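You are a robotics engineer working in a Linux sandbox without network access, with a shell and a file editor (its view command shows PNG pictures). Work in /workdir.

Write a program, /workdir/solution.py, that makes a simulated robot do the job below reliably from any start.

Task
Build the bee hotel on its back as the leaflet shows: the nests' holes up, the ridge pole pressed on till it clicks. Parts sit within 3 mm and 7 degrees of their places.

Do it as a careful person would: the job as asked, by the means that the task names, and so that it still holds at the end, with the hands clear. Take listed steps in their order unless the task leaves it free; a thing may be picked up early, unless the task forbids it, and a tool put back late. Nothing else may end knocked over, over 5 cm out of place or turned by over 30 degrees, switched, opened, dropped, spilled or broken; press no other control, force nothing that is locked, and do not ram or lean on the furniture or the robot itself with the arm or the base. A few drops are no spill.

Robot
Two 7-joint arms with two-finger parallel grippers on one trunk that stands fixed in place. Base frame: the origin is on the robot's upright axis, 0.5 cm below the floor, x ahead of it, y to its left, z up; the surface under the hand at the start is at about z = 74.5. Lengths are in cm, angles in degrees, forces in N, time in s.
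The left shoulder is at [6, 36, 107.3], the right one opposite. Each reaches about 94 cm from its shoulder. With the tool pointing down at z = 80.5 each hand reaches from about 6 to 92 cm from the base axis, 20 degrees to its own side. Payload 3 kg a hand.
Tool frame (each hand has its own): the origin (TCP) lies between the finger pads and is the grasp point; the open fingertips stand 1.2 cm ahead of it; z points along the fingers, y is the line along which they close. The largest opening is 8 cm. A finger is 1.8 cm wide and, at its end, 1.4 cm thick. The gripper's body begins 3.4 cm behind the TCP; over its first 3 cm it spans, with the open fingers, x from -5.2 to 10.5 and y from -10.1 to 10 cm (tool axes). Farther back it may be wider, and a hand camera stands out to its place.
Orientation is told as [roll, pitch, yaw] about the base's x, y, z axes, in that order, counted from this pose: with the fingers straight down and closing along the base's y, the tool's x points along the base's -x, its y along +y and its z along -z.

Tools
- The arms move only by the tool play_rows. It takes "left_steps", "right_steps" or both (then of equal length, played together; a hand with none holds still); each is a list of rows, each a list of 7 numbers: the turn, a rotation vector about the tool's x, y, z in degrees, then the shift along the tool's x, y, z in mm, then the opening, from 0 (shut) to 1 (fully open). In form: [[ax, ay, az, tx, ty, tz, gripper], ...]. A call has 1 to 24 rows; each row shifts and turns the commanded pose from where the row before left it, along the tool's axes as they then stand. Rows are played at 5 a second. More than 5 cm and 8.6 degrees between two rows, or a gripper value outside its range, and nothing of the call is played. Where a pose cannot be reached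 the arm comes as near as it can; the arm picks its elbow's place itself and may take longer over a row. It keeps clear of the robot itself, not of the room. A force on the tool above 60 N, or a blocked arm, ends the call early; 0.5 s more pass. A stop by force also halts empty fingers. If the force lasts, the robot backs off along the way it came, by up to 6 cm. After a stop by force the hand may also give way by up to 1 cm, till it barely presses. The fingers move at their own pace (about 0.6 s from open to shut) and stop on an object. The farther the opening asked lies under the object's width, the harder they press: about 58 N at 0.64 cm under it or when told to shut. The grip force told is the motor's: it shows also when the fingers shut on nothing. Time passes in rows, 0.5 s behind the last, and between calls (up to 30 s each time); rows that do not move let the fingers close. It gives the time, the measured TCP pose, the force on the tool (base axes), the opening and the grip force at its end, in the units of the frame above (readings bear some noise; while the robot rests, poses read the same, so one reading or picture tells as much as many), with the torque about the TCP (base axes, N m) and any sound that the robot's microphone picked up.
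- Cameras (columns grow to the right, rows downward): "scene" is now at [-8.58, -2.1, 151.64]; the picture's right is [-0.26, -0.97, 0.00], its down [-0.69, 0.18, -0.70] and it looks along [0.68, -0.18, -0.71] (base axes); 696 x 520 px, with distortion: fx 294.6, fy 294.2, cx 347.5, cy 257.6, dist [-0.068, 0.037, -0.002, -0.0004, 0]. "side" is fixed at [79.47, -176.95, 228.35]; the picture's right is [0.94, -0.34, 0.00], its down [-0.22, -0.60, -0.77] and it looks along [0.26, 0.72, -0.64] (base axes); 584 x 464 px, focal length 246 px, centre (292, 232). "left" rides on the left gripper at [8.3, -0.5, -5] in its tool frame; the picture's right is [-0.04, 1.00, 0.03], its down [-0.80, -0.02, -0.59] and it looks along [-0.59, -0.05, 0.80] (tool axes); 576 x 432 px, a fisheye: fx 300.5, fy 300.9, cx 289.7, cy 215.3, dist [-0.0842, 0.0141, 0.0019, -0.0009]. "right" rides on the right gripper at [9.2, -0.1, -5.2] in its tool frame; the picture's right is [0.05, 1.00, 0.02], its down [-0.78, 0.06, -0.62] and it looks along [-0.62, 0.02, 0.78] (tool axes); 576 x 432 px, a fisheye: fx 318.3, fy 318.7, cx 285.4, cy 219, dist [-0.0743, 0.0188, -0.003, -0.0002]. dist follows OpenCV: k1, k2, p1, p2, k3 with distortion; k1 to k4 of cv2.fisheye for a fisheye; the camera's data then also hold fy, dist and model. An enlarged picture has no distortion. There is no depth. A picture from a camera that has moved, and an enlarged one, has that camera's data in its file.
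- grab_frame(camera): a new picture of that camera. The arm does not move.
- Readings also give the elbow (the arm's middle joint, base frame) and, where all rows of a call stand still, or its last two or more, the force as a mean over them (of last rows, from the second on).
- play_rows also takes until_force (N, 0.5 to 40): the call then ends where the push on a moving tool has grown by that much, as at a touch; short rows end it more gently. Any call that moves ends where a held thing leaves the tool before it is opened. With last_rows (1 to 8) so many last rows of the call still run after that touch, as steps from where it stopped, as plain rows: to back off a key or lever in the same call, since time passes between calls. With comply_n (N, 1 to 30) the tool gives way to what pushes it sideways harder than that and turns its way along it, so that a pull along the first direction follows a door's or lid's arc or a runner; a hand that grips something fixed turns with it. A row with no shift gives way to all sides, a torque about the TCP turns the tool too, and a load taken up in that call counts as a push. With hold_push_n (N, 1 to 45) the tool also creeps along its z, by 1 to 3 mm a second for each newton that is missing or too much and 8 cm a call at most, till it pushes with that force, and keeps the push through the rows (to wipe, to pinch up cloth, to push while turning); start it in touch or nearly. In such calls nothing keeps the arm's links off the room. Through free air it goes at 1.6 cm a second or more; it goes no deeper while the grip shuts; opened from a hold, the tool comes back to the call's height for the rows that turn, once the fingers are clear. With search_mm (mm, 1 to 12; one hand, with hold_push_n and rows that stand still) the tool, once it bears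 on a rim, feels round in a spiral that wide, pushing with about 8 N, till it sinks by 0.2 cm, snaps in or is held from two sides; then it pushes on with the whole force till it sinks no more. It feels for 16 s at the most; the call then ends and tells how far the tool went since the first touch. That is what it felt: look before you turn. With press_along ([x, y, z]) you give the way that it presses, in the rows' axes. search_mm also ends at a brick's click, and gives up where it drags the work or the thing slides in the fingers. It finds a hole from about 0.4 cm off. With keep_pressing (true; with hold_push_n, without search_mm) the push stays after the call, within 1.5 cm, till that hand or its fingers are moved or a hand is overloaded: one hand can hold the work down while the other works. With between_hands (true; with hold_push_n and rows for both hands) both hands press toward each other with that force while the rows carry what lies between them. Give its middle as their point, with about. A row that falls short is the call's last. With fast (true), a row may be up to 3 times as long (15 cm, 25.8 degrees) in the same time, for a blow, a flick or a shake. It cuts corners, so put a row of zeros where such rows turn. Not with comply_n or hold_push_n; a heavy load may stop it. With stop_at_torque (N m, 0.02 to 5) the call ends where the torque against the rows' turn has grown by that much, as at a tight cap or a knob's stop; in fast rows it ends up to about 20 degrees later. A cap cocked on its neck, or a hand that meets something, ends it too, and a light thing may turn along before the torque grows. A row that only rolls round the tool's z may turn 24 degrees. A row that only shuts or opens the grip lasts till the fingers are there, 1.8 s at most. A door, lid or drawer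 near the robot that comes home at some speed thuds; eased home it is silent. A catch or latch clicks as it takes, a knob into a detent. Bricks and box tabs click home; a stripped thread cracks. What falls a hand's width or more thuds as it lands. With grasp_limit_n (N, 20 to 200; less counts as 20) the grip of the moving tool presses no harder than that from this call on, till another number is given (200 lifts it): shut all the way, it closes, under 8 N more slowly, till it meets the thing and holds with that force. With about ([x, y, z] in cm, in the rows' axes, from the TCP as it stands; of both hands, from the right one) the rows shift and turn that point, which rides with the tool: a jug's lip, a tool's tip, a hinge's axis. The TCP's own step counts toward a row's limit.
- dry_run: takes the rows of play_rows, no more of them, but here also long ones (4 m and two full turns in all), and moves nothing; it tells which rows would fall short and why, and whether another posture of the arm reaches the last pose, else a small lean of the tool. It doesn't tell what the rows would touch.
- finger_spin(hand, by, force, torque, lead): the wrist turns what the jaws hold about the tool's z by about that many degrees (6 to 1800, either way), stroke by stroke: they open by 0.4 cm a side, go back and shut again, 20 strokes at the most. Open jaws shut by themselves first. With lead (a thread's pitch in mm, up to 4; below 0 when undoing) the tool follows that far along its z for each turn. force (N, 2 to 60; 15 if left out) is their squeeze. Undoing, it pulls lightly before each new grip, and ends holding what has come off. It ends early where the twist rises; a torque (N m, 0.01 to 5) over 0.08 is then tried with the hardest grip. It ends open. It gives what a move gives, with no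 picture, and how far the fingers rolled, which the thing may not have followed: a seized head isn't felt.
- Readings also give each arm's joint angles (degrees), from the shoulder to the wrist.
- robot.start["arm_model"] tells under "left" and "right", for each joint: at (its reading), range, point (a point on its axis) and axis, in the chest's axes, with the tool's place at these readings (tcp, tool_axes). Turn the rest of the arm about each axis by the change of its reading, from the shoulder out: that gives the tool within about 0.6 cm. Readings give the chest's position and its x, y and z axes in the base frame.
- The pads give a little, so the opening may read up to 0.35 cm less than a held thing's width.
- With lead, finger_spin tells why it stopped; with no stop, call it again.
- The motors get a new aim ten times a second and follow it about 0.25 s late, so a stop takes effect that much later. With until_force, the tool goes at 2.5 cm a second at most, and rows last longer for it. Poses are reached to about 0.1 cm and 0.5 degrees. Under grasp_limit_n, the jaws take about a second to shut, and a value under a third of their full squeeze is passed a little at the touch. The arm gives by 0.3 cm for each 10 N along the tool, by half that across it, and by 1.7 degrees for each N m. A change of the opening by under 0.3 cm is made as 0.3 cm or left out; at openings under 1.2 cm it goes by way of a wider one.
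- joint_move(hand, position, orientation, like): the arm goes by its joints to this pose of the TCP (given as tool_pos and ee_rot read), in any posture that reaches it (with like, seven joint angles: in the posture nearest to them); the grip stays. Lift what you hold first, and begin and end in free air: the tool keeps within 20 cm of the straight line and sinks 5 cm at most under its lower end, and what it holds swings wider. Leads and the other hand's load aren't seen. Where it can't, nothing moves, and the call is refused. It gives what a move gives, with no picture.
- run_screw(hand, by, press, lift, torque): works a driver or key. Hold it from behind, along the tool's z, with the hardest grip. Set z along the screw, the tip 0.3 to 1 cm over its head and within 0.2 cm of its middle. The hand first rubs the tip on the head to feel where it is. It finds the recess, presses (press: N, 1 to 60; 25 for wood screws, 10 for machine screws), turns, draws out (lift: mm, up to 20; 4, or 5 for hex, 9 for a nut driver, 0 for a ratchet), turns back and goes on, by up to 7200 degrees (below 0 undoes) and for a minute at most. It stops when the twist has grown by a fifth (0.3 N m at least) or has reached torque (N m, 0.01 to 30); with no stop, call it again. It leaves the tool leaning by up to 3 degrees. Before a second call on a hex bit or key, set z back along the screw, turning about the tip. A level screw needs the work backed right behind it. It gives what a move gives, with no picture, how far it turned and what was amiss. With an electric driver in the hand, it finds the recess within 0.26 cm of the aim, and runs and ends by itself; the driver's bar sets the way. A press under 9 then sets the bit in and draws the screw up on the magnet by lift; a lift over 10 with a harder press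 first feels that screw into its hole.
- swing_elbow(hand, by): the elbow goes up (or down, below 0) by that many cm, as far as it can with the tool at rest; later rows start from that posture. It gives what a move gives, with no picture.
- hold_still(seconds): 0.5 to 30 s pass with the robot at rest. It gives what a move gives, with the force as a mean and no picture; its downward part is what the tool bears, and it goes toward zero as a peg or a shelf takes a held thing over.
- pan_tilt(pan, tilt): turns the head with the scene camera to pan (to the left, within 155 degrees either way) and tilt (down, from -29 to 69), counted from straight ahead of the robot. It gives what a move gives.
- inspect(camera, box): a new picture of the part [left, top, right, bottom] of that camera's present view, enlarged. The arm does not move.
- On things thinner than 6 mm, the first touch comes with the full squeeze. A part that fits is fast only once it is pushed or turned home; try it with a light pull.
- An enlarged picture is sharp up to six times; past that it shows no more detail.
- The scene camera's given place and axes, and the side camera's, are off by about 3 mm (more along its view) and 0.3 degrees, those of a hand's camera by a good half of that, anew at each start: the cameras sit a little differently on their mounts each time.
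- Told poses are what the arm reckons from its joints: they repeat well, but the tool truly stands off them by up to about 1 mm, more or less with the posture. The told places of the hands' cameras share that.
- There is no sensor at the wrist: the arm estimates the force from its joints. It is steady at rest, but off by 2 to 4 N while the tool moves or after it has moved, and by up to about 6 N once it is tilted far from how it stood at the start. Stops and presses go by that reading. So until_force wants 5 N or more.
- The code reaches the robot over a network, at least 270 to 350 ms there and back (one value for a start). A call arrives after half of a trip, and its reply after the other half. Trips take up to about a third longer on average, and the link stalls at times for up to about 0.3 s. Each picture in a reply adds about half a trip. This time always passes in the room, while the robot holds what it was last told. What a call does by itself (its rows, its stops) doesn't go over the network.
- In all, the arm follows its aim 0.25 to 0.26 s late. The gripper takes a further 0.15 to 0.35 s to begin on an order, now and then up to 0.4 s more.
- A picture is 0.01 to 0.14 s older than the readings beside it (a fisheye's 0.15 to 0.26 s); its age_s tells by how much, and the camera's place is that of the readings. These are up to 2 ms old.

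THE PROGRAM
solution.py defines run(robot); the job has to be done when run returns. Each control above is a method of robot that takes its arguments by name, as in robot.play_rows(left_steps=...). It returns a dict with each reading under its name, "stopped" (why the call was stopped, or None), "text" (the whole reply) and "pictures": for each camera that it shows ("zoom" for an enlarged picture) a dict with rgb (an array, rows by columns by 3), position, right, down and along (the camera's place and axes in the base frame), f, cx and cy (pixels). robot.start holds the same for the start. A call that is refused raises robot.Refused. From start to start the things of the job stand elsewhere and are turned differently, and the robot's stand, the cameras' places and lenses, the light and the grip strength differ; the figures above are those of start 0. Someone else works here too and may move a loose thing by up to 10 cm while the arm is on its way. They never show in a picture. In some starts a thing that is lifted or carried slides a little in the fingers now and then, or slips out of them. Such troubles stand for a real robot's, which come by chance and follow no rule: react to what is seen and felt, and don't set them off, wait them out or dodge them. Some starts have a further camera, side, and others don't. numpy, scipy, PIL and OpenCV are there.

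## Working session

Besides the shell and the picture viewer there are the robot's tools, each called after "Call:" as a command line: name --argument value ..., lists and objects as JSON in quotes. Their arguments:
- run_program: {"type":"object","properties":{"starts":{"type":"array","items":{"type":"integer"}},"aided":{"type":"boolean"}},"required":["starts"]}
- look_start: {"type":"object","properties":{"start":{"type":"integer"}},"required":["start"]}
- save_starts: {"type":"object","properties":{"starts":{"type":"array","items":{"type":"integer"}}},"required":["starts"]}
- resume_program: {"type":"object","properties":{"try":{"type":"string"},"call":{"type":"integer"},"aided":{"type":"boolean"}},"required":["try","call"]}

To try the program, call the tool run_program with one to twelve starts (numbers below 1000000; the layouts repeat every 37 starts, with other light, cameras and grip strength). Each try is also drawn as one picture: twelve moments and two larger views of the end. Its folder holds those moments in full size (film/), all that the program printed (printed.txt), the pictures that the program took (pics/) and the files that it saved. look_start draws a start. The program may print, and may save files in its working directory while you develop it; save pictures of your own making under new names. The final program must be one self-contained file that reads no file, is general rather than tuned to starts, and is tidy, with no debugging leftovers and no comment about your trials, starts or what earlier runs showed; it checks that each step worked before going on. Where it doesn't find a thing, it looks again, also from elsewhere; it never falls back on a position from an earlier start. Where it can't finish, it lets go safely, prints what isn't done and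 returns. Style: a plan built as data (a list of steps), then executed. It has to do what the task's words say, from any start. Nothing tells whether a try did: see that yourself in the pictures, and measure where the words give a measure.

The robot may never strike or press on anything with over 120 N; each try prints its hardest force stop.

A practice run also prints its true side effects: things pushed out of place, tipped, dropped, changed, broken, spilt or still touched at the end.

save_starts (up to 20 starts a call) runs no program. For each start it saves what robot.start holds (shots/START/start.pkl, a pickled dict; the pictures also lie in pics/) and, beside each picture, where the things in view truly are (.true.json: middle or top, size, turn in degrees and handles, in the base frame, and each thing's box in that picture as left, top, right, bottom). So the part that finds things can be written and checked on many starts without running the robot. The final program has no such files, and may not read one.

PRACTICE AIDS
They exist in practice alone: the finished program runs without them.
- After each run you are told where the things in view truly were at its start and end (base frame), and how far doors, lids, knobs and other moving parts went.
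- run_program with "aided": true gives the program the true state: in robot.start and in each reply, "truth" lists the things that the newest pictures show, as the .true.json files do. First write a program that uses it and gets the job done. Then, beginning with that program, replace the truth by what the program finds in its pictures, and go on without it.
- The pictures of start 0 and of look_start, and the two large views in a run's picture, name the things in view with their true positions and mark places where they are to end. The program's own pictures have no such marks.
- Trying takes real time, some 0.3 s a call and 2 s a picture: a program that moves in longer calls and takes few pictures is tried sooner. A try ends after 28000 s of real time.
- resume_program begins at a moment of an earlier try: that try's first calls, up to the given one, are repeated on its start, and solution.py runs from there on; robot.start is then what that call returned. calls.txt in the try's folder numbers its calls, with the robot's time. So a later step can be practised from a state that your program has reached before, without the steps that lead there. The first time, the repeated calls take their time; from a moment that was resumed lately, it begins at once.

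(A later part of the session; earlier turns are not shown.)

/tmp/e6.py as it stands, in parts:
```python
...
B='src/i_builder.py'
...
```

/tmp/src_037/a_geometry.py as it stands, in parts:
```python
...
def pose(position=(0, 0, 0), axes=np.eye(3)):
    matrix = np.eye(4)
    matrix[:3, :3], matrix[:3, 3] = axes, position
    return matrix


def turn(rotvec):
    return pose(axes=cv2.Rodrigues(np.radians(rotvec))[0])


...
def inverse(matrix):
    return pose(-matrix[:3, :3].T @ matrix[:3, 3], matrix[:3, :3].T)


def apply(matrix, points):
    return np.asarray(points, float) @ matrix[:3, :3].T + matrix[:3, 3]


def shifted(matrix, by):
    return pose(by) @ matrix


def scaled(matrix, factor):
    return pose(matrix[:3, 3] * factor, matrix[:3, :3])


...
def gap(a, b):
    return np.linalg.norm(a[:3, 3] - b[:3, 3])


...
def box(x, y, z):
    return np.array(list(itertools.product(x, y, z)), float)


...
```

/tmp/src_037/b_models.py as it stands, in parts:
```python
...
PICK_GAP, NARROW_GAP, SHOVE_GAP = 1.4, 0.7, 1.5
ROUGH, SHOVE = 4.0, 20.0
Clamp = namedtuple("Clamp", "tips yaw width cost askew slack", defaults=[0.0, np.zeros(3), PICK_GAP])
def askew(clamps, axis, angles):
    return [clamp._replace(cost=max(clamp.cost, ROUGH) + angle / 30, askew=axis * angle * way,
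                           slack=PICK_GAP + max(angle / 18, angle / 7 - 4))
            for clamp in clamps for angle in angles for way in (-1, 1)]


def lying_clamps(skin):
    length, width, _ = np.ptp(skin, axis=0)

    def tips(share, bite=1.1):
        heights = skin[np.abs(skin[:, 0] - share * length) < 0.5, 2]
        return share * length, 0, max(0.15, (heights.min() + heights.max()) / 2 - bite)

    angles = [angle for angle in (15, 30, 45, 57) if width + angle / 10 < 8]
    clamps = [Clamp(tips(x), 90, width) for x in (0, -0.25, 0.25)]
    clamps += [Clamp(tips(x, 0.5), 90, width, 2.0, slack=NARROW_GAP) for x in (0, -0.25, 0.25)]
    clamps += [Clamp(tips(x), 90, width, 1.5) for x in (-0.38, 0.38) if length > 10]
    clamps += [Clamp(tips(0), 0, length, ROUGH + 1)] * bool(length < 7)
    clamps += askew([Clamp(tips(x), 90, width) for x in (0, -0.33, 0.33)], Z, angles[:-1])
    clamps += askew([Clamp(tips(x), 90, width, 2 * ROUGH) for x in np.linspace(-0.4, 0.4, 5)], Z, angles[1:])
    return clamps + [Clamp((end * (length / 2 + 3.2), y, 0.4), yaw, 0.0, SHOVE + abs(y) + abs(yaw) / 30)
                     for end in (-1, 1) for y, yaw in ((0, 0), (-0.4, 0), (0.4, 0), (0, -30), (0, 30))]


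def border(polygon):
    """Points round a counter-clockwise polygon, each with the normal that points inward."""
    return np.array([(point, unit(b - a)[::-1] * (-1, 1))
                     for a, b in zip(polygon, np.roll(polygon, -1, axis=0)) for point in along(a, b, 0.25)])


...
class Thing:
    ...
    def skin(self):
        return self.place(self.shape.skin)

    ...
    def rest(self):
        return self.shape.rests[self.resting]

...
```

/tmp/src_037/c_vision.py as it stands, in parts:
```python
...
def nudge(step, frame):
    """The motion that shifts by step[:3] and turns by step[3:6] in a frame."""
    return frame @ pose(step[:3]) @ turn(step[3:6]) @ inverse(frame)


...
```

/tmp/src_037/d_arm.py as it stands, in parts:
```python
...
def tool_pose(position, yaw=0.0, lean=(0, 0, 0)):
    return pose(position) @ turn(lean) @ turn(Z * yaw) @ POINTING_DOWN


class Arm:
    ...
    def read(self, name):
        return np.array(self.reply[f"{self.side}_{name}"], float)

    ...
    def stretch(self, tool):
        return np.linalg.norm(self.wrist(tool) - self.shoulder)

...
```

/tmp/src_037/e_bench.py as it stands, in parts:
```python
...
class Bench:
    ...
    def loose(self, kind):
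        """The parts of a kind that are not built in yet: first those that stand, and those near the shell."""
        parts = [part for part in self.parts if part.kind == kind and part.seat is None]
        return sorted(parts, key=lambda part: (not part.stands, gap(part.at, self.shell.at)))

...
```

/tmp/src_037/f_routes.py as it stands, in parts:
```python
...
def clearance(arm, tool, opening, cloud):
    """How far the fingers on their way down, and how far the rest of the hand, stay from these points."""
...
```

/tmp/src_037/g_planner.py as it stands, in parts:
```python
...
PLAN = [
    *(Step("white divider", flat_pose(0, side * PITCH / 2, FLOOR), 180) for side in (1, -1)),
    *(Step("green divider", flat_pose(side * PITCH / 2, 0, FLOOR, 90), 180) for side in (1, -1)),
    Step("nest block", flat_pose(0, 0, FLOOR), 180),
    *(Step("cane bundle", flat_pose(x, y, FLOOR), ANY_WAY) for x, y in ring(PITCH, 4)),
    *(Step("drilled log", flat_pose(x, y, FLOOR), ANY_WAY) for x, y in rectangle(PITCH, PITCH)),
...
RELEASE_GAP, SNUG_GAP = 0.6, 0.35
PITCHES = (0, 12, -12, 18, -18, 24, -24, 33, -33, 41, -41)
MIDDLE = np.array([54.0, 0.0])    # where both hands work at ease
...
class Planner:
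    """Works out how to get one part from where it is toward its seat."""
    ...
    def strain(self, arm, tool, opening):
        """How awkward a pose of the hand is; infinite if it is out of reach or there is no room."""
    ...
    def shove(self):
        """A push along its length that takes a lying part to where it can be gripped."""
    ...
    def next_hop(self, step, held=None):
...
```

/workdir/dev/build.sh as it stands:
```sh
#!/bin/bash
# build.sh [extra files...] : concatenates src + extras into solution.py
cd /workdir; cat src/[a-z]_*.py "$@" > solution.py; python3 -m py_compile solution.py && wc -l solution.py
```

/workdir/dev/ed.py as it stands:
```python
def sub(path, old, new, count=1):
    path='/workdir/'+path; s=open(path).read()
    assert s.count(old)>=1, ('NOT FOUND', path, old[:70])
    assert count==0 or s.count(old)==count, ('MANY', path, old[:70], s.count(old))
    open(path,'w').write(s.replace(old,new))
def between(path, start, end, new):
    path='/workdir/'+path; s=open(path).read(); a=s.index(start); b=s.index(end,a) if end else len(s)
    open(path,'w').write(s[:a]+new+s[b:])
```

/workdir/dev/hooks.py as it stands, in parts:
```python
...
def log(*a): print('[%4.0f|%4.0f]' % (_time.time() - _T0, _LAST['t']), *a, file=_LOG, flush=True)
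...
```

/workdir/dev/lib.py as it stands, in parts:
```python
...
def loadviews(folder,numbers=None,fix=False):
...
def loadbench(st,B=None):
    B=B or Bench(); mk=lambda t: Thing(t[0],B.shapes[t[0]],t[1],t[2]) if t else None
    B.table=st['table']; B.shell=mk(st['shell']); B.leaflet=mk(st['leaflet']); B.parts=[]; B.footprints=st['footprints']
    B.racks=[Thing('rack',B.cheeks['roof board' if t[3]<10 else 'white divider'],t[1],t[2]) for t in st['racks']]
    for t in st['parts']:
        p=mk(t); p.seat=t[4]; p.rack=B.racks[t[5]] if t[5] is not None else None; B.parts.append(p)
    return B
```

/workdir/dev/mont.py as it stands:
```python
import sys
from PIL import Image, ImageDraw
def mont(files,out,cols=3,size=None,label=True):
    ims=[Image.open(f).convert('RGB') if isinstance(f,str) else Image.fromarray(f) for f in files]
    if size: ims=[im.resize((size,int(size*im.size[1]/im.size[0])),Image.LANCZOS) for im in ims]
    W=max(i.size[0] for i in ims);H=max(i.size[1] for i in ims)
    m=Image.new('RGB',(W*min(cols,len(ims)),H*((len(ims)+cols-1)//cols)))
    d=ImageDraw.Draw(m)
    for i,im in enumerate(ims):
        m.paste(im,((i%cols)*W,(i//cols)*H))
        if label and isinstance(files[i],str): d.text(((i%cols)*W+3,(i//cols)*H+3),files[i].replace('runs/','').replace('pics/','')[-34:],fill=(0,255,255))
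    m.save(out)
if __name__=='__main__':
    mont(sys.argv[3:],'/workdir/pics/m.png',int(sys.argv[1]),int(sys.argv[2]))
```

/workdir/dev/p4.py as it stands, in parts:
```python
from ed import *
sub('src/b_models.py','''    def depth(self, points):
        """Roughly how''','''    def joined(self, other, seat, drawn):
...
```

View /workdir/pics/m.png

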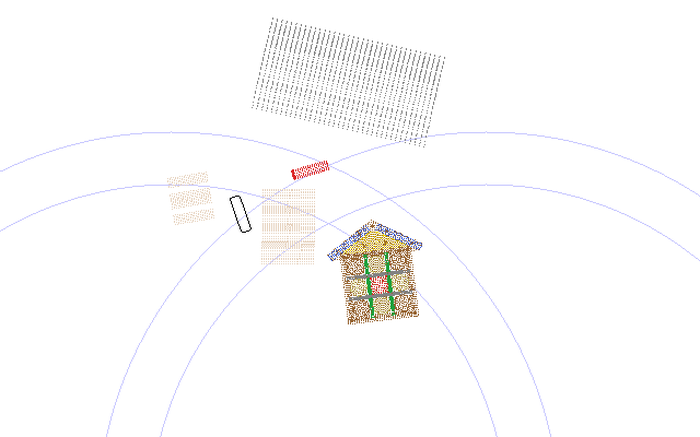

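```bash
cd /workdir/dev; cat > t58.py <<'E'
import re,glob,numpy as np
rows=[]
for f in sorted(glob.glob('/workdir/runs/0*/log.txt')):
    L=open(f).read().split('\n'); 
    for i,l in enumerate(L):
        m=re.search(r'bore True \((\S+) (\S+) (\S+)\|',l)
        if not m: continue
        o=np.array(list(map(float,m.groups())))
        h=re.search(r'hop \[\s*(\S+)\s+(\S+)\s+(\S+?)\s*\] \(\'(\w+)',L[i+1])
        if not h: continue
        c=np.array(list(map(float,h.groups()[:3])))
        for j in range(i+2,min(i+14,len(L))):
            p=re.search(r'play . 0  \((\S+) (\S+) (\S+)\|yaw (\S+) tilt (\S+)\).*open (\S+)',L[j])
            if p and float(p[3])<78:
                t=np.array([float(p[k]) for k in (1,2,3)]); yaw=float(p[4]); ax=(c-o)[:2]; half=np.linalg.norm(ax); ax/=half
                a=(yaw-np.degrees(np.arctan2(ax[1],ax[0]))+90)%180-90; e=half-abs((t-c)[:2]@ax)
                s=int(re.search(r'start(\d+)',f)[1])
                if abs(a)>8 or h[4]=='shove': print(f.split('/')[3],'L',s%37,h[4],'a %.0f e %.1f lever %.2f tilt %s open %s'%(a,e,e*np.cos(np.radians(a))-1.1*abs(np.sin(np.radians(a))),p[5],p[6]),c[:2],[x.split('] ',1)[1][:75] for x in L[j+1:j+4] if 'refit' in x or '!!' in x][:1])
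                break
E
python t58.py
```

```text
013_start88 L 14 table a 45 e 1.6 lever 0.34 tilt 33.1 open 1.92 [43.61 13.96] ['  refit ridge pole v50 [ 1.2  -0.45  0.01] [-3.3  1.2 46.7] [0.92 0.97 0.91']
017_start150 L 2 table a -45 e 1.6 lever 0.34 tilt 33.0 open 2.0 [83.07  7.87] ['  refit ridge pole v133 [-1.09 -0.83 -0.01] [ 0.2  0.3 -0.9] [0.8  1.   0.4']
020_start199 L 14 table a 45 e 1.2 lever 0.03 tilt 33.1 open 6.0 [43.67 13.98] []
020_start206 L 21 table a 45 e 3.7 lever 1.88 tilt 12.0 open 1.92 [80.01  2.62] ['  refit ridge pole v130 [-0.    0.04 -0.03] [ 0.3  0.4 -0.4] [0.76 1.   0.9']
022_start231 L 9 table a -30 e 3.9 lever 2.82 tilt 24.1 open 2.0 [81.71 10.29] ['  refit ridge pole v130 [ 0.26  0.2  -0.05] [-0.2  0.2 -1.5] [0.94 1.   0.9']
023_start237 L 15 table a 45 e 1.6 lever 0.39 tilt 0.1 open 1.96 [81.4  20.35] ['  refit ridge pole v121 [ 1.15 -0.7  -0.01] [ 0.1  0.  -0.8] [0.7  0.96 0.4']
024_start234 L 12 hand a 90 e 2.0 lever -1.09 tilt 29.4 open 4.16 [79.49 19.42] ['  refit gable block v24 [ 0.   -0.01  0.11] [-0.  -0.1  0.1] [0.87 1.   0.8']
025_start245 L 23 table a -15 e 1.0 lever 0.70 tilt 12.3 open 3.72 [ 70.23 -29.15] ['  refit drilled log v126 [ 0.38 -0.04 -0.02] [-0.3  1.3  4.9] [0.81 0.97 0.']
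025_start246 L 24 table a 90 e 3.6 lever -1.09 tilt 11.7 open 7.05 [68.58 28.38] ['  refit roof board v202 [-0.04  0.04  0.06] [-0.2 -0.1  0.2] [0.98 1.   0.9']
025_start246 L 24 hand a -90 e 3.5 lever -1.10 tilt 12.1 open 7.12 [ 43.34 -28.57] ['  refit roof board v216 [-0.14  0.04  0.08] [-0.1 -0.  -0.4] [0.89 1.   0.9']
026_start254 L 32 table a 45 e 1.3 lever 0.15 tilt 33.1 open 1.95 [91.87 14.36] ['  refit ridge pole v122 [ 0.74 -0.09 -0.03] [-0.1 -0.8 -0.2] [0.98 1.   0.9']
027_start260 L 1 table a 45 e 1.6 lever 0.36 tilt 18.0 open 1.97 [86.12  4.29] ['  refit ridge pole v144 [ 0.04 -0.02  0.08] [-0.2 -0.7 -3. ] [0.71 0.89 0.9']
027_start261 L 2 table a -57 e 2.6 lever 0.49 tilt 33.0 open 1.98 [83.09  7.79] ['  refit ridge pole v167 [-1.56 -0.77  0.01] [-0.4  0.6 -1.1] [0.87 1.   0.4']
027_start269 L 10 table a 57 e 4.2 lever 1.37 tilt 32.9 open 2.15 [85.3   5.08] ['  refit ridge pole v125 [-0.03 -0.04 -0.12] [0.  0.2 0.8] [0.84 1.   0.77] ']
030_start326 L 30 table a -45 e 1.2 lever 0.10 tilt 33.1 open 6.27 [87.59 -0.3 ] []
032_start297 L 1 table a 45 e 1.6 lever 0.36 tilt 17.7 open 1.95 [86.11  4.2 ] ['  refit ridge pole v151 [ 0.91 -0.58  0.01] [-0.3  0.1 -0.5] [0.96 1.   0.9']
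032_start298 L 2 table a 45 e 1.5 lever 0.32 tilt 12.2 open 1.96 [83.  8.] ['  refit ridge pole v134 [ 0.98 -1.    0.24] [-2.9 -2.5  5.1] [0.82 0.66 0.9']
032_start306 L 10 table a 57 e 2.6 lever 0.47 tilt 32.8 open 1.97 [85.25  5.18] ['!! build v125 Lost the ridge pole slipped out of the fingers']
032_start328 L 32 table a 45 e 1.3 lever 0.11 tilt 32.9 open 2.02 [91.82 14.44] ['  refit ridge pole v126 [ 0.56  0.03 -0.1 ] [-0.1 -0.6 -9.8] [0.64 0.86 0.9']
033_start379 L 9 table a -30 e 3.8 lever 2.78 tilt 23.7 open 1.94 [81.6  10.21] ['  refit ridge pole v127 [ 0.05  0.03 -0.13] [ 0.2 -0.4 -0.6] [0.94 1.   0.9']
037_start371 L 1 table a 57 e 1.1 lever -0.35 tilt 17.9 open 0.0 [86.04  4.15] ['!! build v130 Lost the fingers missed the ridge pole']
037_start380 L 10 table a 57 e 2.4 lever 0.36 tilt 33.1 open 2.05 [85.27  5.25] ['  refit ridge pole v148 [-1.76  1.43 -0.03] [-0.4 -0.7 -3.1] [0.8  0.99 0.4']
```

```bash
cd /workdir/dev; cat > t59.py <<'E'
from lib import *
import re
cases='013_start88 017_start150 020_start199 020_start206 022_start231 023_start237 026_start254 027_start260 027_start261 027_start269 030_start326 032_start297 032_start298 032_start306 032_start328 033_start379 037_start371 037_start380'.split()
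def case(r):
    L=open('/workdir/runs/'+r+'/log.txt').read().split('\n')
    i=[k for k,l in enumerate(L) if 'bore True' in l][0]
    n=int(re.search(r' v(\d+) ',[l for l in L[i:] if 'refit ridge pole' in l][0])[1])
    vs,arms=loadviews('/workdir/runs/'+r,[n]); return loadbench(vs[0].d['state']),list(arms.values()),n
if __name__=='__main__':
  for r in cases:
    try: B,arms,n=case(r)
    except Exception as e: print(r,e); continue
    p=B.loose('ridge pole')[0]; p.known_way_up=True; P=Planner(B,arms,p); lev=p.at@inverse(scaled(p.rest.pose,p.scale)); rad=1.1*p.scale; rows=[]
    for x,a,roll,flip,pitch,arm in itertools.product((0,-.25,.25,-.37,.37),(0,15,-15,30,-30),(0,8,-8,14,-14,20,-20),(0,180),PITCHES,arms):
        op=2*rad+(0.7 if not a else 0.7+abs(a)/15)
        T=pose((x*8.3*p.scale,0,rad))@turn(X*roll)@tool_pose((0,0,0),flip+a)@turn(Y*pitch)
        low=apply(T,box((-.9,.9),(-op/2-1.4,op/2+1.4),[1.2]))[:,2].min()
        up=(0.12-low)/np.cos(np.radians(roll)); T=shifted(T,up*turn(X*roll)[:3,2])
        bite=1.2*np.cos(np.radians(pitch))+.9*abs(np.sin(np.radians(pitch)))-up
        s=P.strain(arm,lev@T,op)
        if np.isfinite(s): rows.append((abs(a)/15+abs(roll)/8+s/4,'x%.2f a%d roll%d pitch%d bite %.2f s %.1f'%(x,a,roll,pitch,bite,s)))
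    h=P.shove()
    print(r,n,'L',int(r.split('start')[1])%37,[q[1] for q in sorted(rows)[:2]],'shove',h and (round(h.cost,1),round(gap(h.goal,p.at),1)))
E
python t59.py
```

```text
013_start88 49 L 14 ['x-0.25 a0 roll8 pitch0 bite 0.57 s 0.6', 'x-0.37 a0 roll8 pitch0 bite 0.57 s 0.6'] shove (np.float64(36.0), np.float64(1.5))
017_start150 130 L 2 ['x0.37 a0 roll-14 pitch-12 bite 0.30 s 0.5', 'x0.37 a0 roll-8 pitch0 bite 0.59 s 3.5'] shove (np.float64(31.0), np.float64(1.5))
020_start199 131 L 14 ['x-0.37 a0 roll0 pitch0 bite 0.95 s 1.5', 'x-0.37 a0 roll0 pitch0 bite 0.95 s 1.5'] shove (np.float64(22.1), np.float64(7.5))
020_start206 129 L 21 ['x0.37 a0 roll0 pitch-12 bite 0.91 s 2.1', 'x0.37 a0 roll0 pitch-18 bite 0.91 s 2.1'] shove (np.float64(25.0), np.float64(1.5))
022_start231 129 L 9 ['x-0.37 a0 roll-8 pitch0 bite 0.54 s 0.8', 'x-0.25 a0 roll-8 pitch0 bite 0.54 s 0.8'] shove (np.float64(25.3), np.float64(10.5))
023_start237 120 L 15 ['x-0.37 a0 roll8 pitch-12 bite 0.60 s 1.2', 'x-0.37 a0 roll8 pitch-18 bite 0.60 s 1.2'] shove (np.float64(26.6), np.float64(1.5))
026_start254 121 L 32 ['x0.37 a30 roll0 pitch33 bite 0.92 s 2.8', 'x0.37 a30 roll0 pitch41 bite 0.92 s 2.8'] shove (np.float64(38.2), np.float64(1.5))
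027_start260 143 L 1 [] shove None
027_start261 164 L 2 ['x-0.37 a-15 roll-14 pitch0 bite 0.14 s 3.3', 'x0.25 a-30 roll-8 pitch33 bite 0.51 s 2.8'] shove (np.float64(35.1), np.float64(1.5))
027_start269 124 L 10 ['x0.37 a15 roll-8 pitch-18 bite 0.53 s 3.6', 'x0.25 a15 roll-8 pitch-18 bite 0.53 s 3.8'] shove (np.float64(37.5), np.float64(1.5))
030_start326 141 L 30 ['x-0.37 a-15 roll0 pitch24 bite 1.04 s 3.5', 'x-0.37 a0 roll-14 pitch-18 bite 0.34 s 3.5'] shove None
032_start297 150 L 1 [] shove (np.float64(39.9), np.float64(1.5))
032_start298 133 L 2 ['x-0.37 a0 roll8 pitch-12 bite 0.59 s 2.6', 'x-0.25 a0 roll8 pitch-12 bite 0.59 s 2.7'] shove (np.float64(31.7), np.float64(1.5))
032_start306 125 L 10 ['x0.37 a15 roll-8 pitch-18 bite 0.53 s 3.6', 'x0.25 a15 roll-8 pitch-18 bite 0.53 s 3.8'] shove (np.float64(37.7), np.float64(1.5))
032_start328 125 L 32 ['x0.37 a30 roll0 pitch41 bite 0.92 s 2.7', 'x0.37 a30 roll0 pitch33 bite 0.92 s 2.7'] shove (np.float64(38.2), np.float64(1.5))
033_start379 126 L 9 ['x-0.37 a0 roll-8 pitch0 bite 0.54 s 0.7', 'x-0.25 a0 roll-8 pitch0 bite 0.54 s 0.8'] shove (np.float64(25.4), np.float64(9.0))
037_start371 130 L 1 [] shove None
037_start380 145 L 10 ['x0.37 a15 roll-8 pitch-18 bite 0.53 s 3.7', 'x0.25 a15 roll-8 pitch-18 bite 0.53 s 3.9'] shove (np.float64(37.9), np.float64(1.5))
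```

```bash
cd /workdir/dev; cat > t60.py <<'E'
from t59 import *
for r in sys.argv[1:]:
    B,arms,n=case(r)
    p=B.loose('ridge pole')[0]; p.known_way_up=True; P=Planner(B,arms,p); lev=p.at@inverse(scaled(p.rest.pose,p.scale)); rad=1.1*p.scale; rows=[]
    for x,a,roll,flip,pitch,arm in itertools.product((0,-.12,.12,-.2,.2,-.28,.28,-.37,.37),(0,15,-15,30,-30,38,-38,45,-45,57,-57),(0,8,-8),(0,180),(0,12,-12,15,-15,18,-18,21,-21,24,-24,28,-28,33,-33,41,-41),arms):
        sa,ca=abs(np.sin(np.radians(a))),np.cos(np.radians(a))
        op=2*(rad+.9*sa)/ca+0.75
        T=pose((x*8.3*p.scale,0,rad))@turn(X*roll)@tool_pose((0,0,0),flip+a)@turn(Y*pitch)
        low=apply(T,box((-.9,.9),(-op/2-1.4,op/2+1.4),[1.2]))[:,2].min()
        up=(0.12-low)/np.cos(np.radians(roll)); T=shifted(T,up*turn(X*roll)[:3,2])
        bite=1.2*np.cos(np.radians(pitch))+.9*abs(np.sin(np.radians(pitch)))-up
        lever=(.5-abs(x))*8.3*p.scale*ca-rad*sa
        s=P.strain(arm,lev@T,op) if lever>0 else np.inf
        if np.isfinite(s) and pitch>=0: rows.append((abs(a)/15+abs(roll)/8-min(lever,1.2)*2,'x%.2f a%d roll%d pitch%d bite %.2f lever %.2f stretch %.1f fb %s'%(x,a,roll,pitch,bite,lever,arm.stretch(lev@T),np.array(clearance(arm,lev@T,op,P.cloud)))))
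    print(r,n,'L',int(r.split('start')[1])%37,*[q[1] for q in sorted(rows)[:7]],sep='\n   ')
E
(python t60.py 037_start371 027_start260 030_start326 > /tmp/a.txt &  python t60.py 032_start328 027_start261 037_start380 > /tmp/b.txt; wait); cat /tmp/a.txt /tmp/b.txt | grep -v '^   [0-9L]*$'
```

```text
037_start371
   x-0.20 a45 roll0 pitch21 bite 0.97 lever 0.98 stretch 71.3 fb [0.58 0.56]
   x-0.20 a38 roll-8 pitch28 bite 0.57 lever 1.28 stretch 71.5 fb [0.61 0.57]
   x-0.12 a45 roll8 pitch15 bite 0.51 lever 1.44 stretch 71.4 fb [0.97 0.87]
   x-0.12 a45 roll8 pitch18 bite 0.51 lever 1.44 stretch 70.8 fb [0.89 0.58]
   x0.00 a45 roll8 pitch18 bite 0.51 lever 2.14 stretch 71.3 fb [1.71 0.52]
   x-0.28 a45 roll0 pitch18 bite 0.97 lever 0.51 stretch 71.6 fb [0.21 0.87]
   x-0.28 a45 roll0 pitch21 bite 0.97 lever 0.51 stretch 70.9 fb [0.14 0.56]
027_start260
   x-0.20 a45 roll0 pitch21 bite 0.97 lever 0.98 stretch 71.3 fb [0.78 0.57]
   x-0.20 a38 roll-8 pitch28 bite 0.57 lever 1.28 stretch 71.5 fb [0.8  0.59]
   x-0.12 a45 roll8 pitch15 bite 0.51 lever 1.44 stretch 71.4 fb [1.21 0.87]
   x-0.12 a45 roll8 pitch18 bite 0.51 lever 1.44 stretch 70.8 fb [1.12 0.57]
   x0.00 a45 roll8 pitch18 bite 0.51 lever 2.14 stretch 71.4 fb [1.99 0.51]
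   x-0.28 a45 roll0 pitch18 bite 0.97 lever 0.51 stretch 71.6 fb [0.42 0.87]
   x-0.28 a45 roll0 pitch21 bite 0.97 lever 0.51 stretch 70.9 fb [0.35 0.57]
030_start326
   x-0.28 a-15 roll0 pitch28 bite 1.04 lever 1.56 stretch 71.2 fb [2.   1.39]
   x-0.37 a-15 roll0 pitch24 bite 1.04 lever 0.80 stretch 71.2 fb [2. 2.]
   x-0.37 a-15 roll0 pitch28 bite 1.04 lever 0.80 stretch 70.5 fb [2.   1.24]
   x-0.20 a-15 roll-8 pitch28 bite 0.60 lever 2.23 stretch 71.3 fb [2.   0.95]
   x-0.20 a-15 roll8 pitch33 bite 0.61 lever 2.23 stretch 71.4 fb [2.   1.19]
   x-0.28 a-15 roll-8 pitch24 bite 0.60 lever 1.56 stretch 71.3 fb [2. 2.]
   x-0.28 a-15 roll-8 pitch28 bite 0.60 lever 1.56 stretch 70.7 fb [2.   0.78]
032_start328
   x0.12 a30 roll0 pitch41 bite 0.92 lever 2.06 stretch 71.1 fb [2. 2.]
   x0.20 a30 roll0 pitch33 bite 0.92 lever 1.52 stretch 71.4 fb [2. 2.]
   x0.20 a30 roll0 pitch41 bite 0.92 lever 1.52 stretch 70.7 fb [2. 2.]
   x0.28 a30 roll0 pitch28 bite 0.92 lever 0.97 stretch 71.6 fb [2. 2.]
   x0.28 a30 roll0 pitch33 bite 0.92 lever 0.97 stretch 70.9 fb [2. 2.]
   x0.28 a30 roll0 pitch41 bite 0.92 lever 0.97 stretch 70.2 fb [2. 2.]
   x0.12 a38 roll0 pitch41 bite 0.92 lever 1.71 stretch 71.1 fb [2. 2.]
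027_start261
   x0.00 a-38 roll0 pitch41 bite 0.98 lever 2.58 stretch 71.6 fb [0.73 0.52]
   x0.12 a-38 roll0 pitch33 bite 0.98 lever 1.80 stretch 71.3 fb [0.46 0.57]
   x0.12 a-38 roll0 pitch41 bite 0.98 lever 1.80 stretch 71.2 fb [0.38 0.96]
   x0.20 a-38 roll0 pitch33 bite 0.98 lever 1.28 stretch 71.1 fb [0.48 0.52]
   x0.20 a-38 roll0 pitch41 bite 0.98 lever 1.28 stretch 71.0 fb [0.39 0.76]
   x-0.12 a-30 roll-8 pitch18 bite 0.52 lever 2.17 stretch 71.2 fb [1.19 0.61]
   x-0.12 a-30 roll-8 pitch21 bite 0.52 lever 2.17 stretch 71.2 fb [1.19 0.4 ]
037_start380
   x0.00 a57 roll0 pitch21 bite 0.99 lever 1.36 stretch 71.4 fb [2.   1.53]
   x0.00 a57 roll0 pitch24 bite 0.99 lever 1.36 stretch 70.8 fb [2.   1.98]
   x0.00 a57 roll0 pitch28 bite 0.99 lever 1.36 stretch 70.1 fb [2.   1.99]
   x0.00 a57 roll0 pitch33 bite 0.99 lever 1.36 stretch 69.4 fb [2.  1.6]
   x0.00 a57 roll0 pitch41 bite 0.99 lever 1.36 stretch 68.6 fb [2.   0.86]
   x-0.12 a57 roll0 pitch24 bite 0.99 lever 0.81 stretch 71.1 fb [2.   1.85]
   x-0.12 a57 roll0 pitch28 bite 0.99 lever 0.81 stretch 70.4 fb [2. 2.]
```

```bash
cd /workdir/dev; cat ed.py mkresume.py; cat t49.py; cat ../src/h_scout.py
```

```text
def sub(path, old, new, count=1):
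    path='/workdir/'+path; s=open(path).read()
    assert s.count(old)>=1, ('NOT FOUND', path, old[:70])
    assert count==0 or s.count(old)==count, ('MANY', path, old[:70], s.count(old))
    open(path,'w').write(s.replace(old,new))
def between(path, start, end, new):
    path='/workdir/'+path; s=open(path).read(); a=s.index(start); b=s.index(end,a) if end else len(s)
    open(path,'w').write(s[:a]+new+s[b:])
# mkresume.py RUN VIEW STEP NSTEPS: builds solution.py that goes on from the bench as known at that view; prints the call number
import sys,pickle,base64,glob,subprocess,re
run,n,k,cnt=sys.argv[1],int(sys.argv[2]),int(sys.argv[3]),int(sys.argv[4]); fix={}
for i in range(n,-1,-1):
    d=pickle.load(open(f'/workdir/runs/{run}/v{i:03d}.pkl','rb')); fix.setdefault(d['side'],d['lens_fix'])
    if i==n: st=d['state']
    if len(fix)==2: break
open('/workdir/dev/x_resume.py','w').write(f'''
import base64 as _b
def _prepare(self):
    st,fix=_pk.loads(_b.b64decode({base64.b64encode(pickle.dumps((st,fix)))!r})); B=self.bench
    mk=lambda t: Thing(t[0],B.shapes[t[0]],t[1],t[2]) if t else None
    B.table=st['table']; B.shell=mk(st['shell']); B.leaflet=mk(st['leaflet']); B.parts=[]; B.footprints=st['footprints']
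    B.racks=[Thing('rack',B.cheeks['roof board' if t[3]<10 else 'white divider'],t[1],t[2]) for t in st['racks']]
    for t in st['parts']:
        p=mk(t); p.seat=t[4]; p.rack=B.racks[t[5]] if t[5] is not None else None; B.parts.append(p)
    for a in self.arms: a.lens_fix=fix[a.side]; a.gauged=True; a.asked=a.opening
Builder.prepare=_prepare
PLAN=PLAN[{k}:{k+cnt}]
''')
subprocess.run(['/workdir/dev/build.sh','dev/hooks.py','dev/x_resume.py',*sys.argv[5:]])
looks=[l for l in open(f'/workdir/runs/{run}/calls.txt') if 'grab_frame' in l or 'inspect' in l]
print('call',looks[n].strip())
# planner stress test over all layouts with jittered parts: t49.py PARITY
from lib import *
from t8 import simulate
import re
latest={}
for f in sorted(glob.glob('/workdir/runs/L/*/bench.pkl'))+sorted(glob.glob('/workdir/runs/0[23]*/bench.pkl')):
    if re.search(r'/0(29|31|24)_',f): continue
    latest[int(re.search(r'(\d+)/bench',f)[1])%37]=f
rng=np.random.default_rng(int(sys.argv[1]))
for lay in ([int(a) for a in sys.argv[2:]] or sorted(latest)[int(sys.argv[1])::2]):
    st,fx=pickle.load(open(latest[lay],'rb')); B=loadbench(st); arms=[OffArm('left'),OffArm('right')]
    if any(p.seat is not None for p in B.parts): print(lay,'skip',latest[lay]); continue
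    t0=time.time(); d=plan_drag(B,arms,PLAN); msg=''
    if d:
        msg='%s %.0f %s %s'%((d.way[-1]-B.shell.at)[:2,3],turn_between(B.shell.at,d.way[-1])[2],'PUSH'*int(d.grip.cost>=SHOVE),[p.kind[:4] for p in d.in_the_way])
        for p in d.in_the_way:
            h=Planner(B,arms,p,d.swept).aside()
            if h: p.at=h.goal
            else: msg+=' STUCK'
        B.shift_shell(d.way[-1])
    print('L%d'%lay,'%.0fs'%(time.time()-t0),msg,'|',simulate(B.imagined(),False),flush=True)
    for k in range(3):
        C=B.imagined()
        for p in C.parts:
            if not p.rack: p.at=nudge(np.r_[rng.normal(0,.3,2),0,0,0,rng.normal(0,3)],pose(p.middle))@p.at
        for a in arms: a.shoulder[2]=107.3+(k-1)
        r=simulate(C,False)
        if 'FAIL' in r or '~' in r or '>s' in r: print('     ',r,flush=True)
# ---------------------------------------------------------------------------- looking about

SURVEY_HEIGHT = 117.0
SURVEY_SPOTS = ((49, 58), (68, 48), (49, 35), (68, 16), (49, 12))
# The looks at the shell that tell how a camera sits: distance, yaw off the arm's line, slant.
GAUGING_LOOKS = ((34, 0, 30), (18, 0, 48), (20, 0, 4), (19, 45, 46), (20, 90, 24), (19, -45, 46),
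                 (20, -100, 36), (19, -180, 24), (30, -180, 4))
# How far a pose is likely to be off, how far it may be, and the match that ends the search at once.
Plays = namedtuple("Plays", "narrow wide enough")
ON_TABLE = Plays((0.25, 0.25, 0.15, 0.1, 0.1, 3.0), (0.6, 0.6, 0.2, 0.1, 0.1, 12.0), 0.72)
OFF_TABLE = Plays(LOOSELY, (0.4, 0.4, 0.4, 3.0, 3.0, 10.0), 0.72)
IN_FINGERS = Plays((0.12, 0.04, 0.08, 0.3, 0.5, 1.0), (0.5, 0.12, 0.5, 0.7, 5.0, 3.0), 0.92)
TURNED = Plays(LOOSELY, (0.8, 0.8, 0.5, 5.0, 5.0, 20.0), 0.8)
IN_SEAT = Plays((0.08, 0.08, 0.06, 0.3, 0.3, 1.5), (0.2, 0.2, 1.2, 2.0, 2.0, 10.0), 0.7)
SHELL_PLAYS = Plays((0.15, 0.15, 0.15, 0.03, 0.03, 0.6), (0.8, 0.8, 0.2, 0.03, 0.03, 4.0), 0.62)
SCATTER = np.random.default_rng(1).permuted(np.linspace([-1.25] * 6, 1.25, 16), axis=0)
HOLE_SHADE = 0.6    # a hole is less like the face round it than this


class Scout:
    """Moves the arms about and keeps the bench up to date."""

    def __init__(self, robot):
        self.arms = [Arm(robot, side) for side in ("left", "right")]
        self.bench = Bench()
        self.witness = None    # the arm that stands by to watch the other one
        self.wary = False      # whether the step in hand has had a hitch

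    def go(self, arm, goal):
        """A hand that lies level, or is to, tips over at a place where its wrist has room."""
        self.witness = None if arm is self.witness else self.witness
        tipping = points_down(arm.tool) != points_down(goal)
        roomy = tool_pose((MIDDLE[0], 28 * arm.sign, self.bench.table + MEETING_HEIGHT + 3), -90 * arm.sign)
        for stop in [roomy] * bool(tipping) + [goal]:
            if arm.load and arm.load.skin[:, 2].min() < self.bench.table + 3 and gap(arm.tool, stop) > 5:
                arm.move(skim(self.bench, arm, stop), stride=2.5)
            arm.move(*route(self.bench, arm, stop), stride=3.0 if arm.load else 4.5)

    def park(self, arm):
        """Takes an arm out of the other's way, and unwinds it; a load stays over the table."""
        height = self.bench.table + (18 if arm.load and not arm.wound_up() else 39)
        home = tool_pose((34, 58 * arm.sign, height))
        if arm.load:
            spots = grid(WORK_AREA, 2.0, [height])
            home = tool_pose(min(spots[self.bench.inset(spots[:, :2]) > 2], key=lambda spot: gap(pose(spot), home)))
        try:
            if gap(arm.tool, home) > 3:
                self.go(arm, home)
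        except Setback as trouble:
            if isinstance(trouble, Lost) or arm.tool[2, 3] < self.bench.table + 16:
                raise
        if arm.wound_up(60 if arm.load else 15) or gap(arm.tool, home) > 3:
            arm.unwind(raised_to(home, self.bench.table + 39))

    def travel(self, arm, goal, meeting=None):
        if not self.witness or self.witness is arm or gap(arm.tool, goal) > 4 or angle_between(arm.tool, goal) > 15:
            for other in self.arms:
                if other not in (arm, meeting) or other.wound_up() and not other.load:
                    self.park(other)
        self.go(arm, goal)

    def look_from(self, arm, tool, points=None):
        arm.asked = arm.asked if arm.load else FULL_OPENING
        self.travel(arm, tool)
        return arm.look(points)

    def can_look_from(self, arm, tool):
        return (arm.reaches(tool, FULL_STRETCH - 1) and not arm.bad_luck(tool) and tool[2, 3] > self.bench.table + 12
                and min(clearance(arm, tool, FULL_OPENING, self.bench.cloud())) > 1.9)

    def overview(self, shift=(0, 0)):
        """Enlarged pictures of the whole table; the leaflet is looked for on the way."""
        views, wide = [], []
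        for arm, (x, y) in itertools.product([arm for arm in self.arms if not arm.load], np.add(SURVEY_SPOTS, shift)):
            stretch = [(x + ahead, y * arm.sign, USUAL_TABLE + 4) for ahead in (-11, 48)]
            views.append(self.look_from(arm, tool_pose((x, y * arm.sign, SURVEY_HEIGHT)), stretch))
            if not self.bench.leaflet and x < 60 and y < 45:
                wide.append(arm.look())
        if wide:
            self.bench.find_leaflet(wide)
        return views

    def gauge(self, arm):
        """Measures the shell's size and place, and how the arm's camera sits, from several sides."""
        bench, shell, views = self.bench, self.bench.shell, []
        for distance, yaw, slant in GAUGING_LOOKS:
            point = shell.place((0, 2, RIM))
            tool = arm.aimed_at(point, distance, heading(arm.outward(point)) + yaw * arm.sign, slant)
            if self.can_look_from(arm, tool):
                views.append(self.look_from(arm, tool, shell.skin if distance > 25 else None))
        if len(views) < 2:
            return
        trial, doubt = shell.copy(shell.at), 0.15 if any(other.gauged for other in self.arms) else 1.0
        for some in (views[:1], views[:2], views):
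            fit(trial, some, bench.things(but=shell), (0.4, 0.4, 0.5 * doubt, 0.03, 0.03, 1.0),
                scale_play=0.015 * doubt, lens=len(some) > 1, searches=2)
        if np.mean([belief(match(trial, view, bench.things(but=shell))) for view in views]) < SURE:
            arm.lens_fix = np.eye(4)
            raise Lost("the shell is not where it was seen")
        for thing in [shell, *bench.parts]:
            thing.scale = trial.scale
        bench.shift_shell(trial.at)
        bench.table, arm.gauged = trial.at[2, 3], len(views) > 4

    def survey(self):
        """Finds the shell and the loose parts, from other places too if one is missing."""
        bench, seen = self.bench, False
        for shift in ((0, 0), (7, -7), (-6, 8)):
            views = self.overview(shift)
            seen |= bench.find_shell(views)
            if seen:
                if not any(arm.gauged for arm in self.arms):
                    self.gauge(self.nearest_first(bench.shell)[0])
                for part in list(bench.parts):
                    if part.seat is None and not self.holder(part) and bench.is_gone(part, views):
                        bench.forget(part)
                bench.find_parts(views)
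                for kind in bench.missing() if any(shift) else ():
                    bench.find_stray(kind, views)
                if not bench.missing():
                    return
        if not seen:
            raise Lost("the shell is nowhere to be seen")

    def nearest_first(self, thing):
        return sorted(self.arms, key=lambda arm: np.linalg.norm(arm.shoulder - thing.middle))

    def holder(self, part):
        return next((arm for arm in self.arms if arm.load is part), None)

    def plays(self, thing):
        level = thing.at @ inverse(scaled(thing.rest.pose, thing.scale))
        return ON_TABLE if level[2, 2] > 0.999 and level[2, 3] < self.bench.table + 0.4 else OFF_TABLE

    def screens(self, thing):
        """What may hide a thing from a camera."""
        return self.bench.things(but=thing) + [Hand(arm.tool, arm.opening) for arm in self.arms if arm.load]

    def refit(self, thing, views, plays, frame=None):
        """A thing's pose as some pictures show it: within the narrow play, unless the wide one fits clearly better."""
        others, frame = self.screens(thing), pose(thing.middle) if frame is None else frame
        guesses = [(np.zeros(6), [plays.narrow]), (np.zeros(6), [plays.wide, np.multiply(plays.wide, 0.3)]),
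                   *((dice * plays.wide, [np.multiply(plays.wide, 0.5), np.multiply(plays.wide, 0.3)]) for dice in SCATTER)]
        best = (0.0, None)
        for count, (step, stages) in enumerate(guesses):
            trial = thing.copy(nudge(step, frame) @ thing.at)
            for play in stages:
                fit(trial, views, others, play, frame, searches=3 - len(stages))
            found = Match(*np.mean([match(trial, view, others) for view in views], axis=0))
            if found.edges > best[0] + 0.05 and belief(found) > SURE:
                best = found.edges, trial.at
            if best[0] > max(0.55, plays.enough - 0.05 * count):
                break
        if best[1] is None:
            raise Lost(f"the {thing.kind} is not where it should be", thing)
        return best[1]

    def call_witness(self, holder, part):
        """Brings the other hand to where it sees a part from the side, as the holder's camera cannot."""
        arm = next(arm for arm in self.arms if arm is not holder)
        limb = cKDTree(np.vstack([apply(holder.tool, hand_points(0.0)), along(holder.wrist(holder.tool), holder.read("elbow"), 3)]))
        screens, options = [Hand(holder.tool, holder.opening), *self.bench.things(but=part)], []
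        for distance, yaw, slant in itertools.product((38, 46), range(20, 161, 10), (52, 64)):
            tool = arm.aimed_at(part.middle - 4 * Z, distance, -yaw * arm.sign, slant)
            if ((tool[1, 3] - part.middle[1]) * arm.sign > 8 and self.can_look_from(arm, tool)
                    and limb.query(apply(tool, hand_points(FULL_OPENING)))[0].min() > 10):
                view = arm.sight.moved_to(tool)
                worth = view.sees(part.skin[::5], screens).mean() * abs(unit(view.eye - part.middle) @ holder.tool[:3, 1])
                options.append((worth - abs(arm.roll(tool)) / 600 - distance / 200, tool))
        for _, tool in sorted(options, key=lambda option: -option[0])[:12:2]:
            with contextlib.suppress(Setback):
                if not arm.load and arm.can_go(tool):
                    self.go(arm, tool)
                    self.witness = arm
                    return
        self.park(arm)

    def check_shell(self, view):
        """Sees where the shell is now, if enough of it shows."""
        bench, shell = self.bench, self.bench.shell
        bench.shift_shell(flat_pose(*shell.at[:3, 3], heading(shell.at[:3, 0])))
        hotel = bench.hotel()
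        if len(view.edges(hotel, bench.things(but=hotel)).points) > 110:
            hotel.at = shifted(hotel.at, Z * (bench.table - hotel.at[2, 3]))
            bench.shift_shell(self.refit(hotel, [view], SHELL_PLAYS))

    def views_at_shell(self, arm, part):
        """Pictures of a part in or over the shell, which is checked in the first and lines up the witness's."""
        views = [arm.look()]
        self.check_shell(views[0])
        if (part.kind in RACKED or self.wary) and not self.witness:
            self.call_witness(arm, part)
        if self.witness:
            hotel = self.bench.hotel()
            view = self.witness.look(np.vstack([part.skin, hotel.skin]))
            with contextlib.suppress(Lost):
                views.append(view.moved_to(hotel.at @ inverse(self.refit(hotel, [view], SHELL_PLAYS)) @ view.tool))
        return views

    def find_way_up(self, part):
        """Looks at the ends of a part, and turns its model so that the holes are where they show."""
        shape, shades = part.shape, {}
        for aside, flip, arm in itertools.product((0, 20, -20, 40, -40, 55, -55), (0, 180), self.nearest_first(part)):
            mouths = part.flipped(flip).place(shape.mouths)
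            tool = arm.aimed_at(mouths.mean(axis=0), 24, heading(part.middle - mouths.mean(axis=0)) + aside, 46)
            if (flip not in shades and self.can_look_from(arm, tool)
                    and arm.sight.moved_to(tool).sees(mouths, self.bench.things()).all()):
                view = self.look_from(arm, tool, part.skin)
                part.at = self.refit(part, [view], self.plays(part))
                shades[flip] = min((hole_shade(part.copy(part.flipped(flip).at @ turn(Z * twist)), view), twist)
                                   for twist in shape.twists)
                if shades[flip][0] < HOLE_SHADE / 2:
                    break
        flip = min((0, 180), key=lambda flip: shades.get(flip, (HOLE_SHADE, 0)))
        part.at, part.known_way_up = part.flipped(flip).at @ turn(Z * shades.get(flip, (0, 0))[1]), bool(shades)
```

```bash
cd /workdir/dev; python - <<'E'
from ed import *
between('src/b_models.py','def lying_clamps(skin):','def border(polygon):','''def lying_clamps(skin):
    """Jaws that stand askew have to meet the part far enough from its end to swing it round."""
    length, width, _ = np.ptp(skin, axis=0)

    def tips(share, bite=1.1):
        heights = skin[np.abs(skin[:, 0] - share * length) < 0.5, 2]
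        return share * length, 0, max(0.15, (heights.min() + heights.max()) / 2 - bite)

    clamps = [Clamp(tips(x), 90, width) for x in (0, -0.25, 0.25)]
    clamps += [Clamp(tips(x, 0.5), 90, width, 2.0, slack=NARROW_GAP) for x in (0, -0.25, 0.25)]
    clamps += [Clamp(tips(x), 90, width, 1.5) if length > 10 else Clamp(tips(x), 90, width, ROUGH + 2, slack=NARROW_GAP)
               for x in (-0.37, 0.37)]
    clamps += [Clamp(tips(0), 0, length, ROUGH + 1)] * bool(length < 7)
    for x, angle in itertools.product(np.linspace(-0.36, 0.36, 7), (15, 30, 38, 45, 57)):
        lever = apply(turn(Z * angle), ((0.5 - abs(x)) * length, width / 2, 0))[0]
        if lever > 0.2 and width + angle / 10 < 8:
            clamps += askew([Clamp(tips(x), 90, width, ROUGH + 6 * max(0, 1.4 - lever))], Z, [angle])
    return clamps + [Clamp((end * (length / 2 + 3.2), y, 0.4), yaw, 0.0, SHOVE + abs(y) + abs(yaw) / 30)
                     for end in (-1, 1) for y, yaw in ((0, 0), (-0.4, 0), (0.4, 0), (0, -30), (0, 30))]


''')
sub('src/g_planner.py','PITCHES = (0, 12, -12, 18, -18, 24, -24, 33, -33, 41, -41)','PITCHES = (0, *(way * pitch for pitch in (12, 18, 21, 24, 28, 33, 41) for way in (1, -1)))')
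E
cat > t61.py <<'E'
from t59 import *
rng=np.random.default_rng(0)
def tell(B,arms,p):
    P=Planner(B,arms,p); t0=time.time(); h=P.next_hop(PLAN[-1])
    if not h: return 'NONE'
    c=h.grip.clamp; a=abs(c.askew[2]); lever=(4.15-abs(c.tips[0]))*np.cos(np.radians(a))-1.1*np.sin(np.radians(a))
    return '%s a%d l%.1f p%d c%.0f'%(h.to[:2],a,lever,round(abs(np.degrees(np.arcsin((p.at@inverse(h.grip.hold))[2,0])))),h.cost)+' %.0fs'%(time.time()-t0)
for r in cases[int(sys.argv[1])::2]:
    B,arms,n=case(r); p=B.loose('ridge pole')[0]; p.known_way_up=True; at=p.at; out=[tell(B,arms,p)]
    for k in range(3):
        p.at=nudge(np.r_[rng.normal(0,.2,2),0,0,0,rng.normal(0,1.5)],pose(p.middle))@at
        for a in arms: a.shoulder[2]=107.3+(k-1)*.7
        out.append(tell(B,arms,p))
    print(r,'L',int(r.split('start')[1])%37,' | '.join(out),flush=True)
E
(python t61.py 0 > /tmp/a.txt &  python t61.py 1 > /tmp/b.txt; wait); cat /tmp/a.txt /tmp/b.txt | sort -k3n
```

```text
027_start260 L 1 ta a45 l0.7 p21 c23 3s | ta a38 l1.8 p21 c18 2s | ta a45 l1.5 p21 c19 3s | ta a38 l1.0 p21 c22 2s
032_start297 L 1 ta a45 l1.5 p24 c18 3s | ta a45 l1.5 p24 c17 4s | ta a45 l1.5 p24 c18 3s | ta a45 l1.5 p24 c18 3s
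037_start371 L 1 ta a45 l0.7 p21 c22 3s | ta a38 l1.0 p21 c21 2s | ta a38 l1.8 p21 c18 3s | ta a45 l0.7 p21 c23 2s
017_start150 L 2 ta a45 l1.5 p18 c15 6s | ta a45 l1.5 p18 c15 5s | ta a45 l1.5 p18 c15 5s | ta a57 l1.3 p33 c15 5s
027_start261 L 2 ta a38 l1.0 p33 c20 3s | ta a38 l1.0 p33 c20 2s | ta a45 l0.7 p21 c23 2s | ta a45 l0.7 p41 c23 2s
032_start298 L 2 ta a30 l2.2 p18 c17 4s | ta a30 l2.2 p18 c16 5s | ta a57 l1.3 p33 c18 6s | ta a15 l1.8 p18 c18 5s
022_start231 L 9 ta a38 l2.6 p21 c17 6s | ta a30 l2.2 p24 c15 9s | ta a38 l1.8 p21 c15 4s | ta a38 l1.8 p21 c15 6s
033_start379 L 9 ta a38 l1.8 p21 c15 6s | ta a30 l2.2 p24 c14 6s | ta a38 l1.8 p21 c15 4s | ta a38 l2.6 p18 c15 8s
027_start269 L 10 ta a57 l1.3 p33 c18 2s | ta a57 l1.3 p33 c17 1s | ta a57 l1.3 p33 c18 2s | ta a57 l1.3 p33 c18 1s
032_start306 L 10 ta a57 l1.3 p33 c17 2s | ta a57 l1.3 p33 c17 1s | ta a57 l0.8 p33 c22 2s | ta a57 l1.3 p33 c18 1s
037_start380 L 10 ta a57 l1.3 p33 c18 2s | ta a57 l1.3 p33 c17 1s | ta a57 l1.3 p33 c17 1s | ta a57 l1.3 p33 c18 1s
013_start88 L 14 ta a57 l0.8 p33 c22 9s | ta a57 l0.8 p33 c22 9s | ta a57 l0.8 p18 c21 11s | NONE
020_start199 L 14 ha a0 l2.1 p0 c4 7s | ha a0 l2.1 p0 c2 7s | ha a0 l2.1 p0 c2 7s | ha a0 l2.1 p0 c3 7s
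023_start237 L 15 ta a45 l1.5 p12 c12 5s | ta a45 l1.5 p12 c12 4s | ta a45 l1.5 p12 c12 4s | ta a45 l1.5 p12 c12 4s
020_start206 L 21 ta a45 l1.5 p12 c15 4s | ta a45 l1.5 p12 c14 4s | ta a45 l1.5 p12 c14 4s | ta a45 l1.5 p12 c15 4s
030_start326 L 30 ta a15 l1.8 p28 c16 3s | ta a15 l1.8 p28 c16 3s | ta a15 l0.8 p28 c19 2s | ta a15 l1.8 p28 c16 3s
026_start254 L 32 ta a30 l1.3 p33 c19 4s | ta a45 l1.5 p33 c18 3s | ta a30 l1.3 p33 c19 3s | ta a30 l1.3 p33 c19 3s
032_start328 L 32 ta a30 l1.3 p33 c19 3s | ta a45 l1.5 p33 c18 3s | ta a30 l1.3 p33 c19 3s | ta a38 l1.8 p33 c18 3s
```

```bash
cd /workdir; python dev/mkresume.py 037_start371 128 16 1; grep -n "bore True" -B6 runs/037_start380/log.txt | cut -c1-150
```

```text
2283 solution.py
call 506 1156.3 s inspect
225-[1666| 622]   unwind right [-18.1 -38.8 -16.6 144.1 -10.7  73.7 -28.1]
226-[1669| 625]     play r 0  (34.01 -58.00 113.40|yaw -0.1 tilt 0.2) F [-0.9  0.8  1. ] open 3.41  
227-[1669| 625]    -> [-36.6 -36.9  -1.4 144.   -0.7  72.7 -37.4]
228-[1710| 662] survey done; missing {}
229-[1710| 662] STEP [8] cane bundle
230-[1717| 673]   refit cane bundle v91 [0.69 0.03 0.1 ] [-0.  0. -1.] [0.79 0.78 1.  ] 80
231:[1717| 673]   bore True (85.12 -23.77 76.46|yaw -93.4 tilt 90.0)
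--
446-[2280|1166]   refit hotel v144 [-0.03  0.09 -0.07] [-0.   0.  -0.1] [0.79 0.88 0.41] 365
447-[2280|1166]   refit roof board v143 [-0.02 -0.05 -0.01] [ 0.  -0.1 -1.3] [0.85 0.94 1.  ] 92 [0.9  0.96 0.55] 95
448-[2280|1166]   proud 0.00
449-[2280|1166] STEP [16] ridge pole
450-[2289|1180]   refit ridge pole v145 [-0.06  0.16 -0.07] [-0.  -0.  -0.6] [0.89 1.   1.  ] 76
451-[2297|1191]   refit ridge pole v146 [0.   0.23 0.08] [-0.   0.   0.2] [1. 1. 1.] 78
452:[2297|1191]   bore True (85.06 1.05 75.52|yaw -98.0 tilt 90.0)
```

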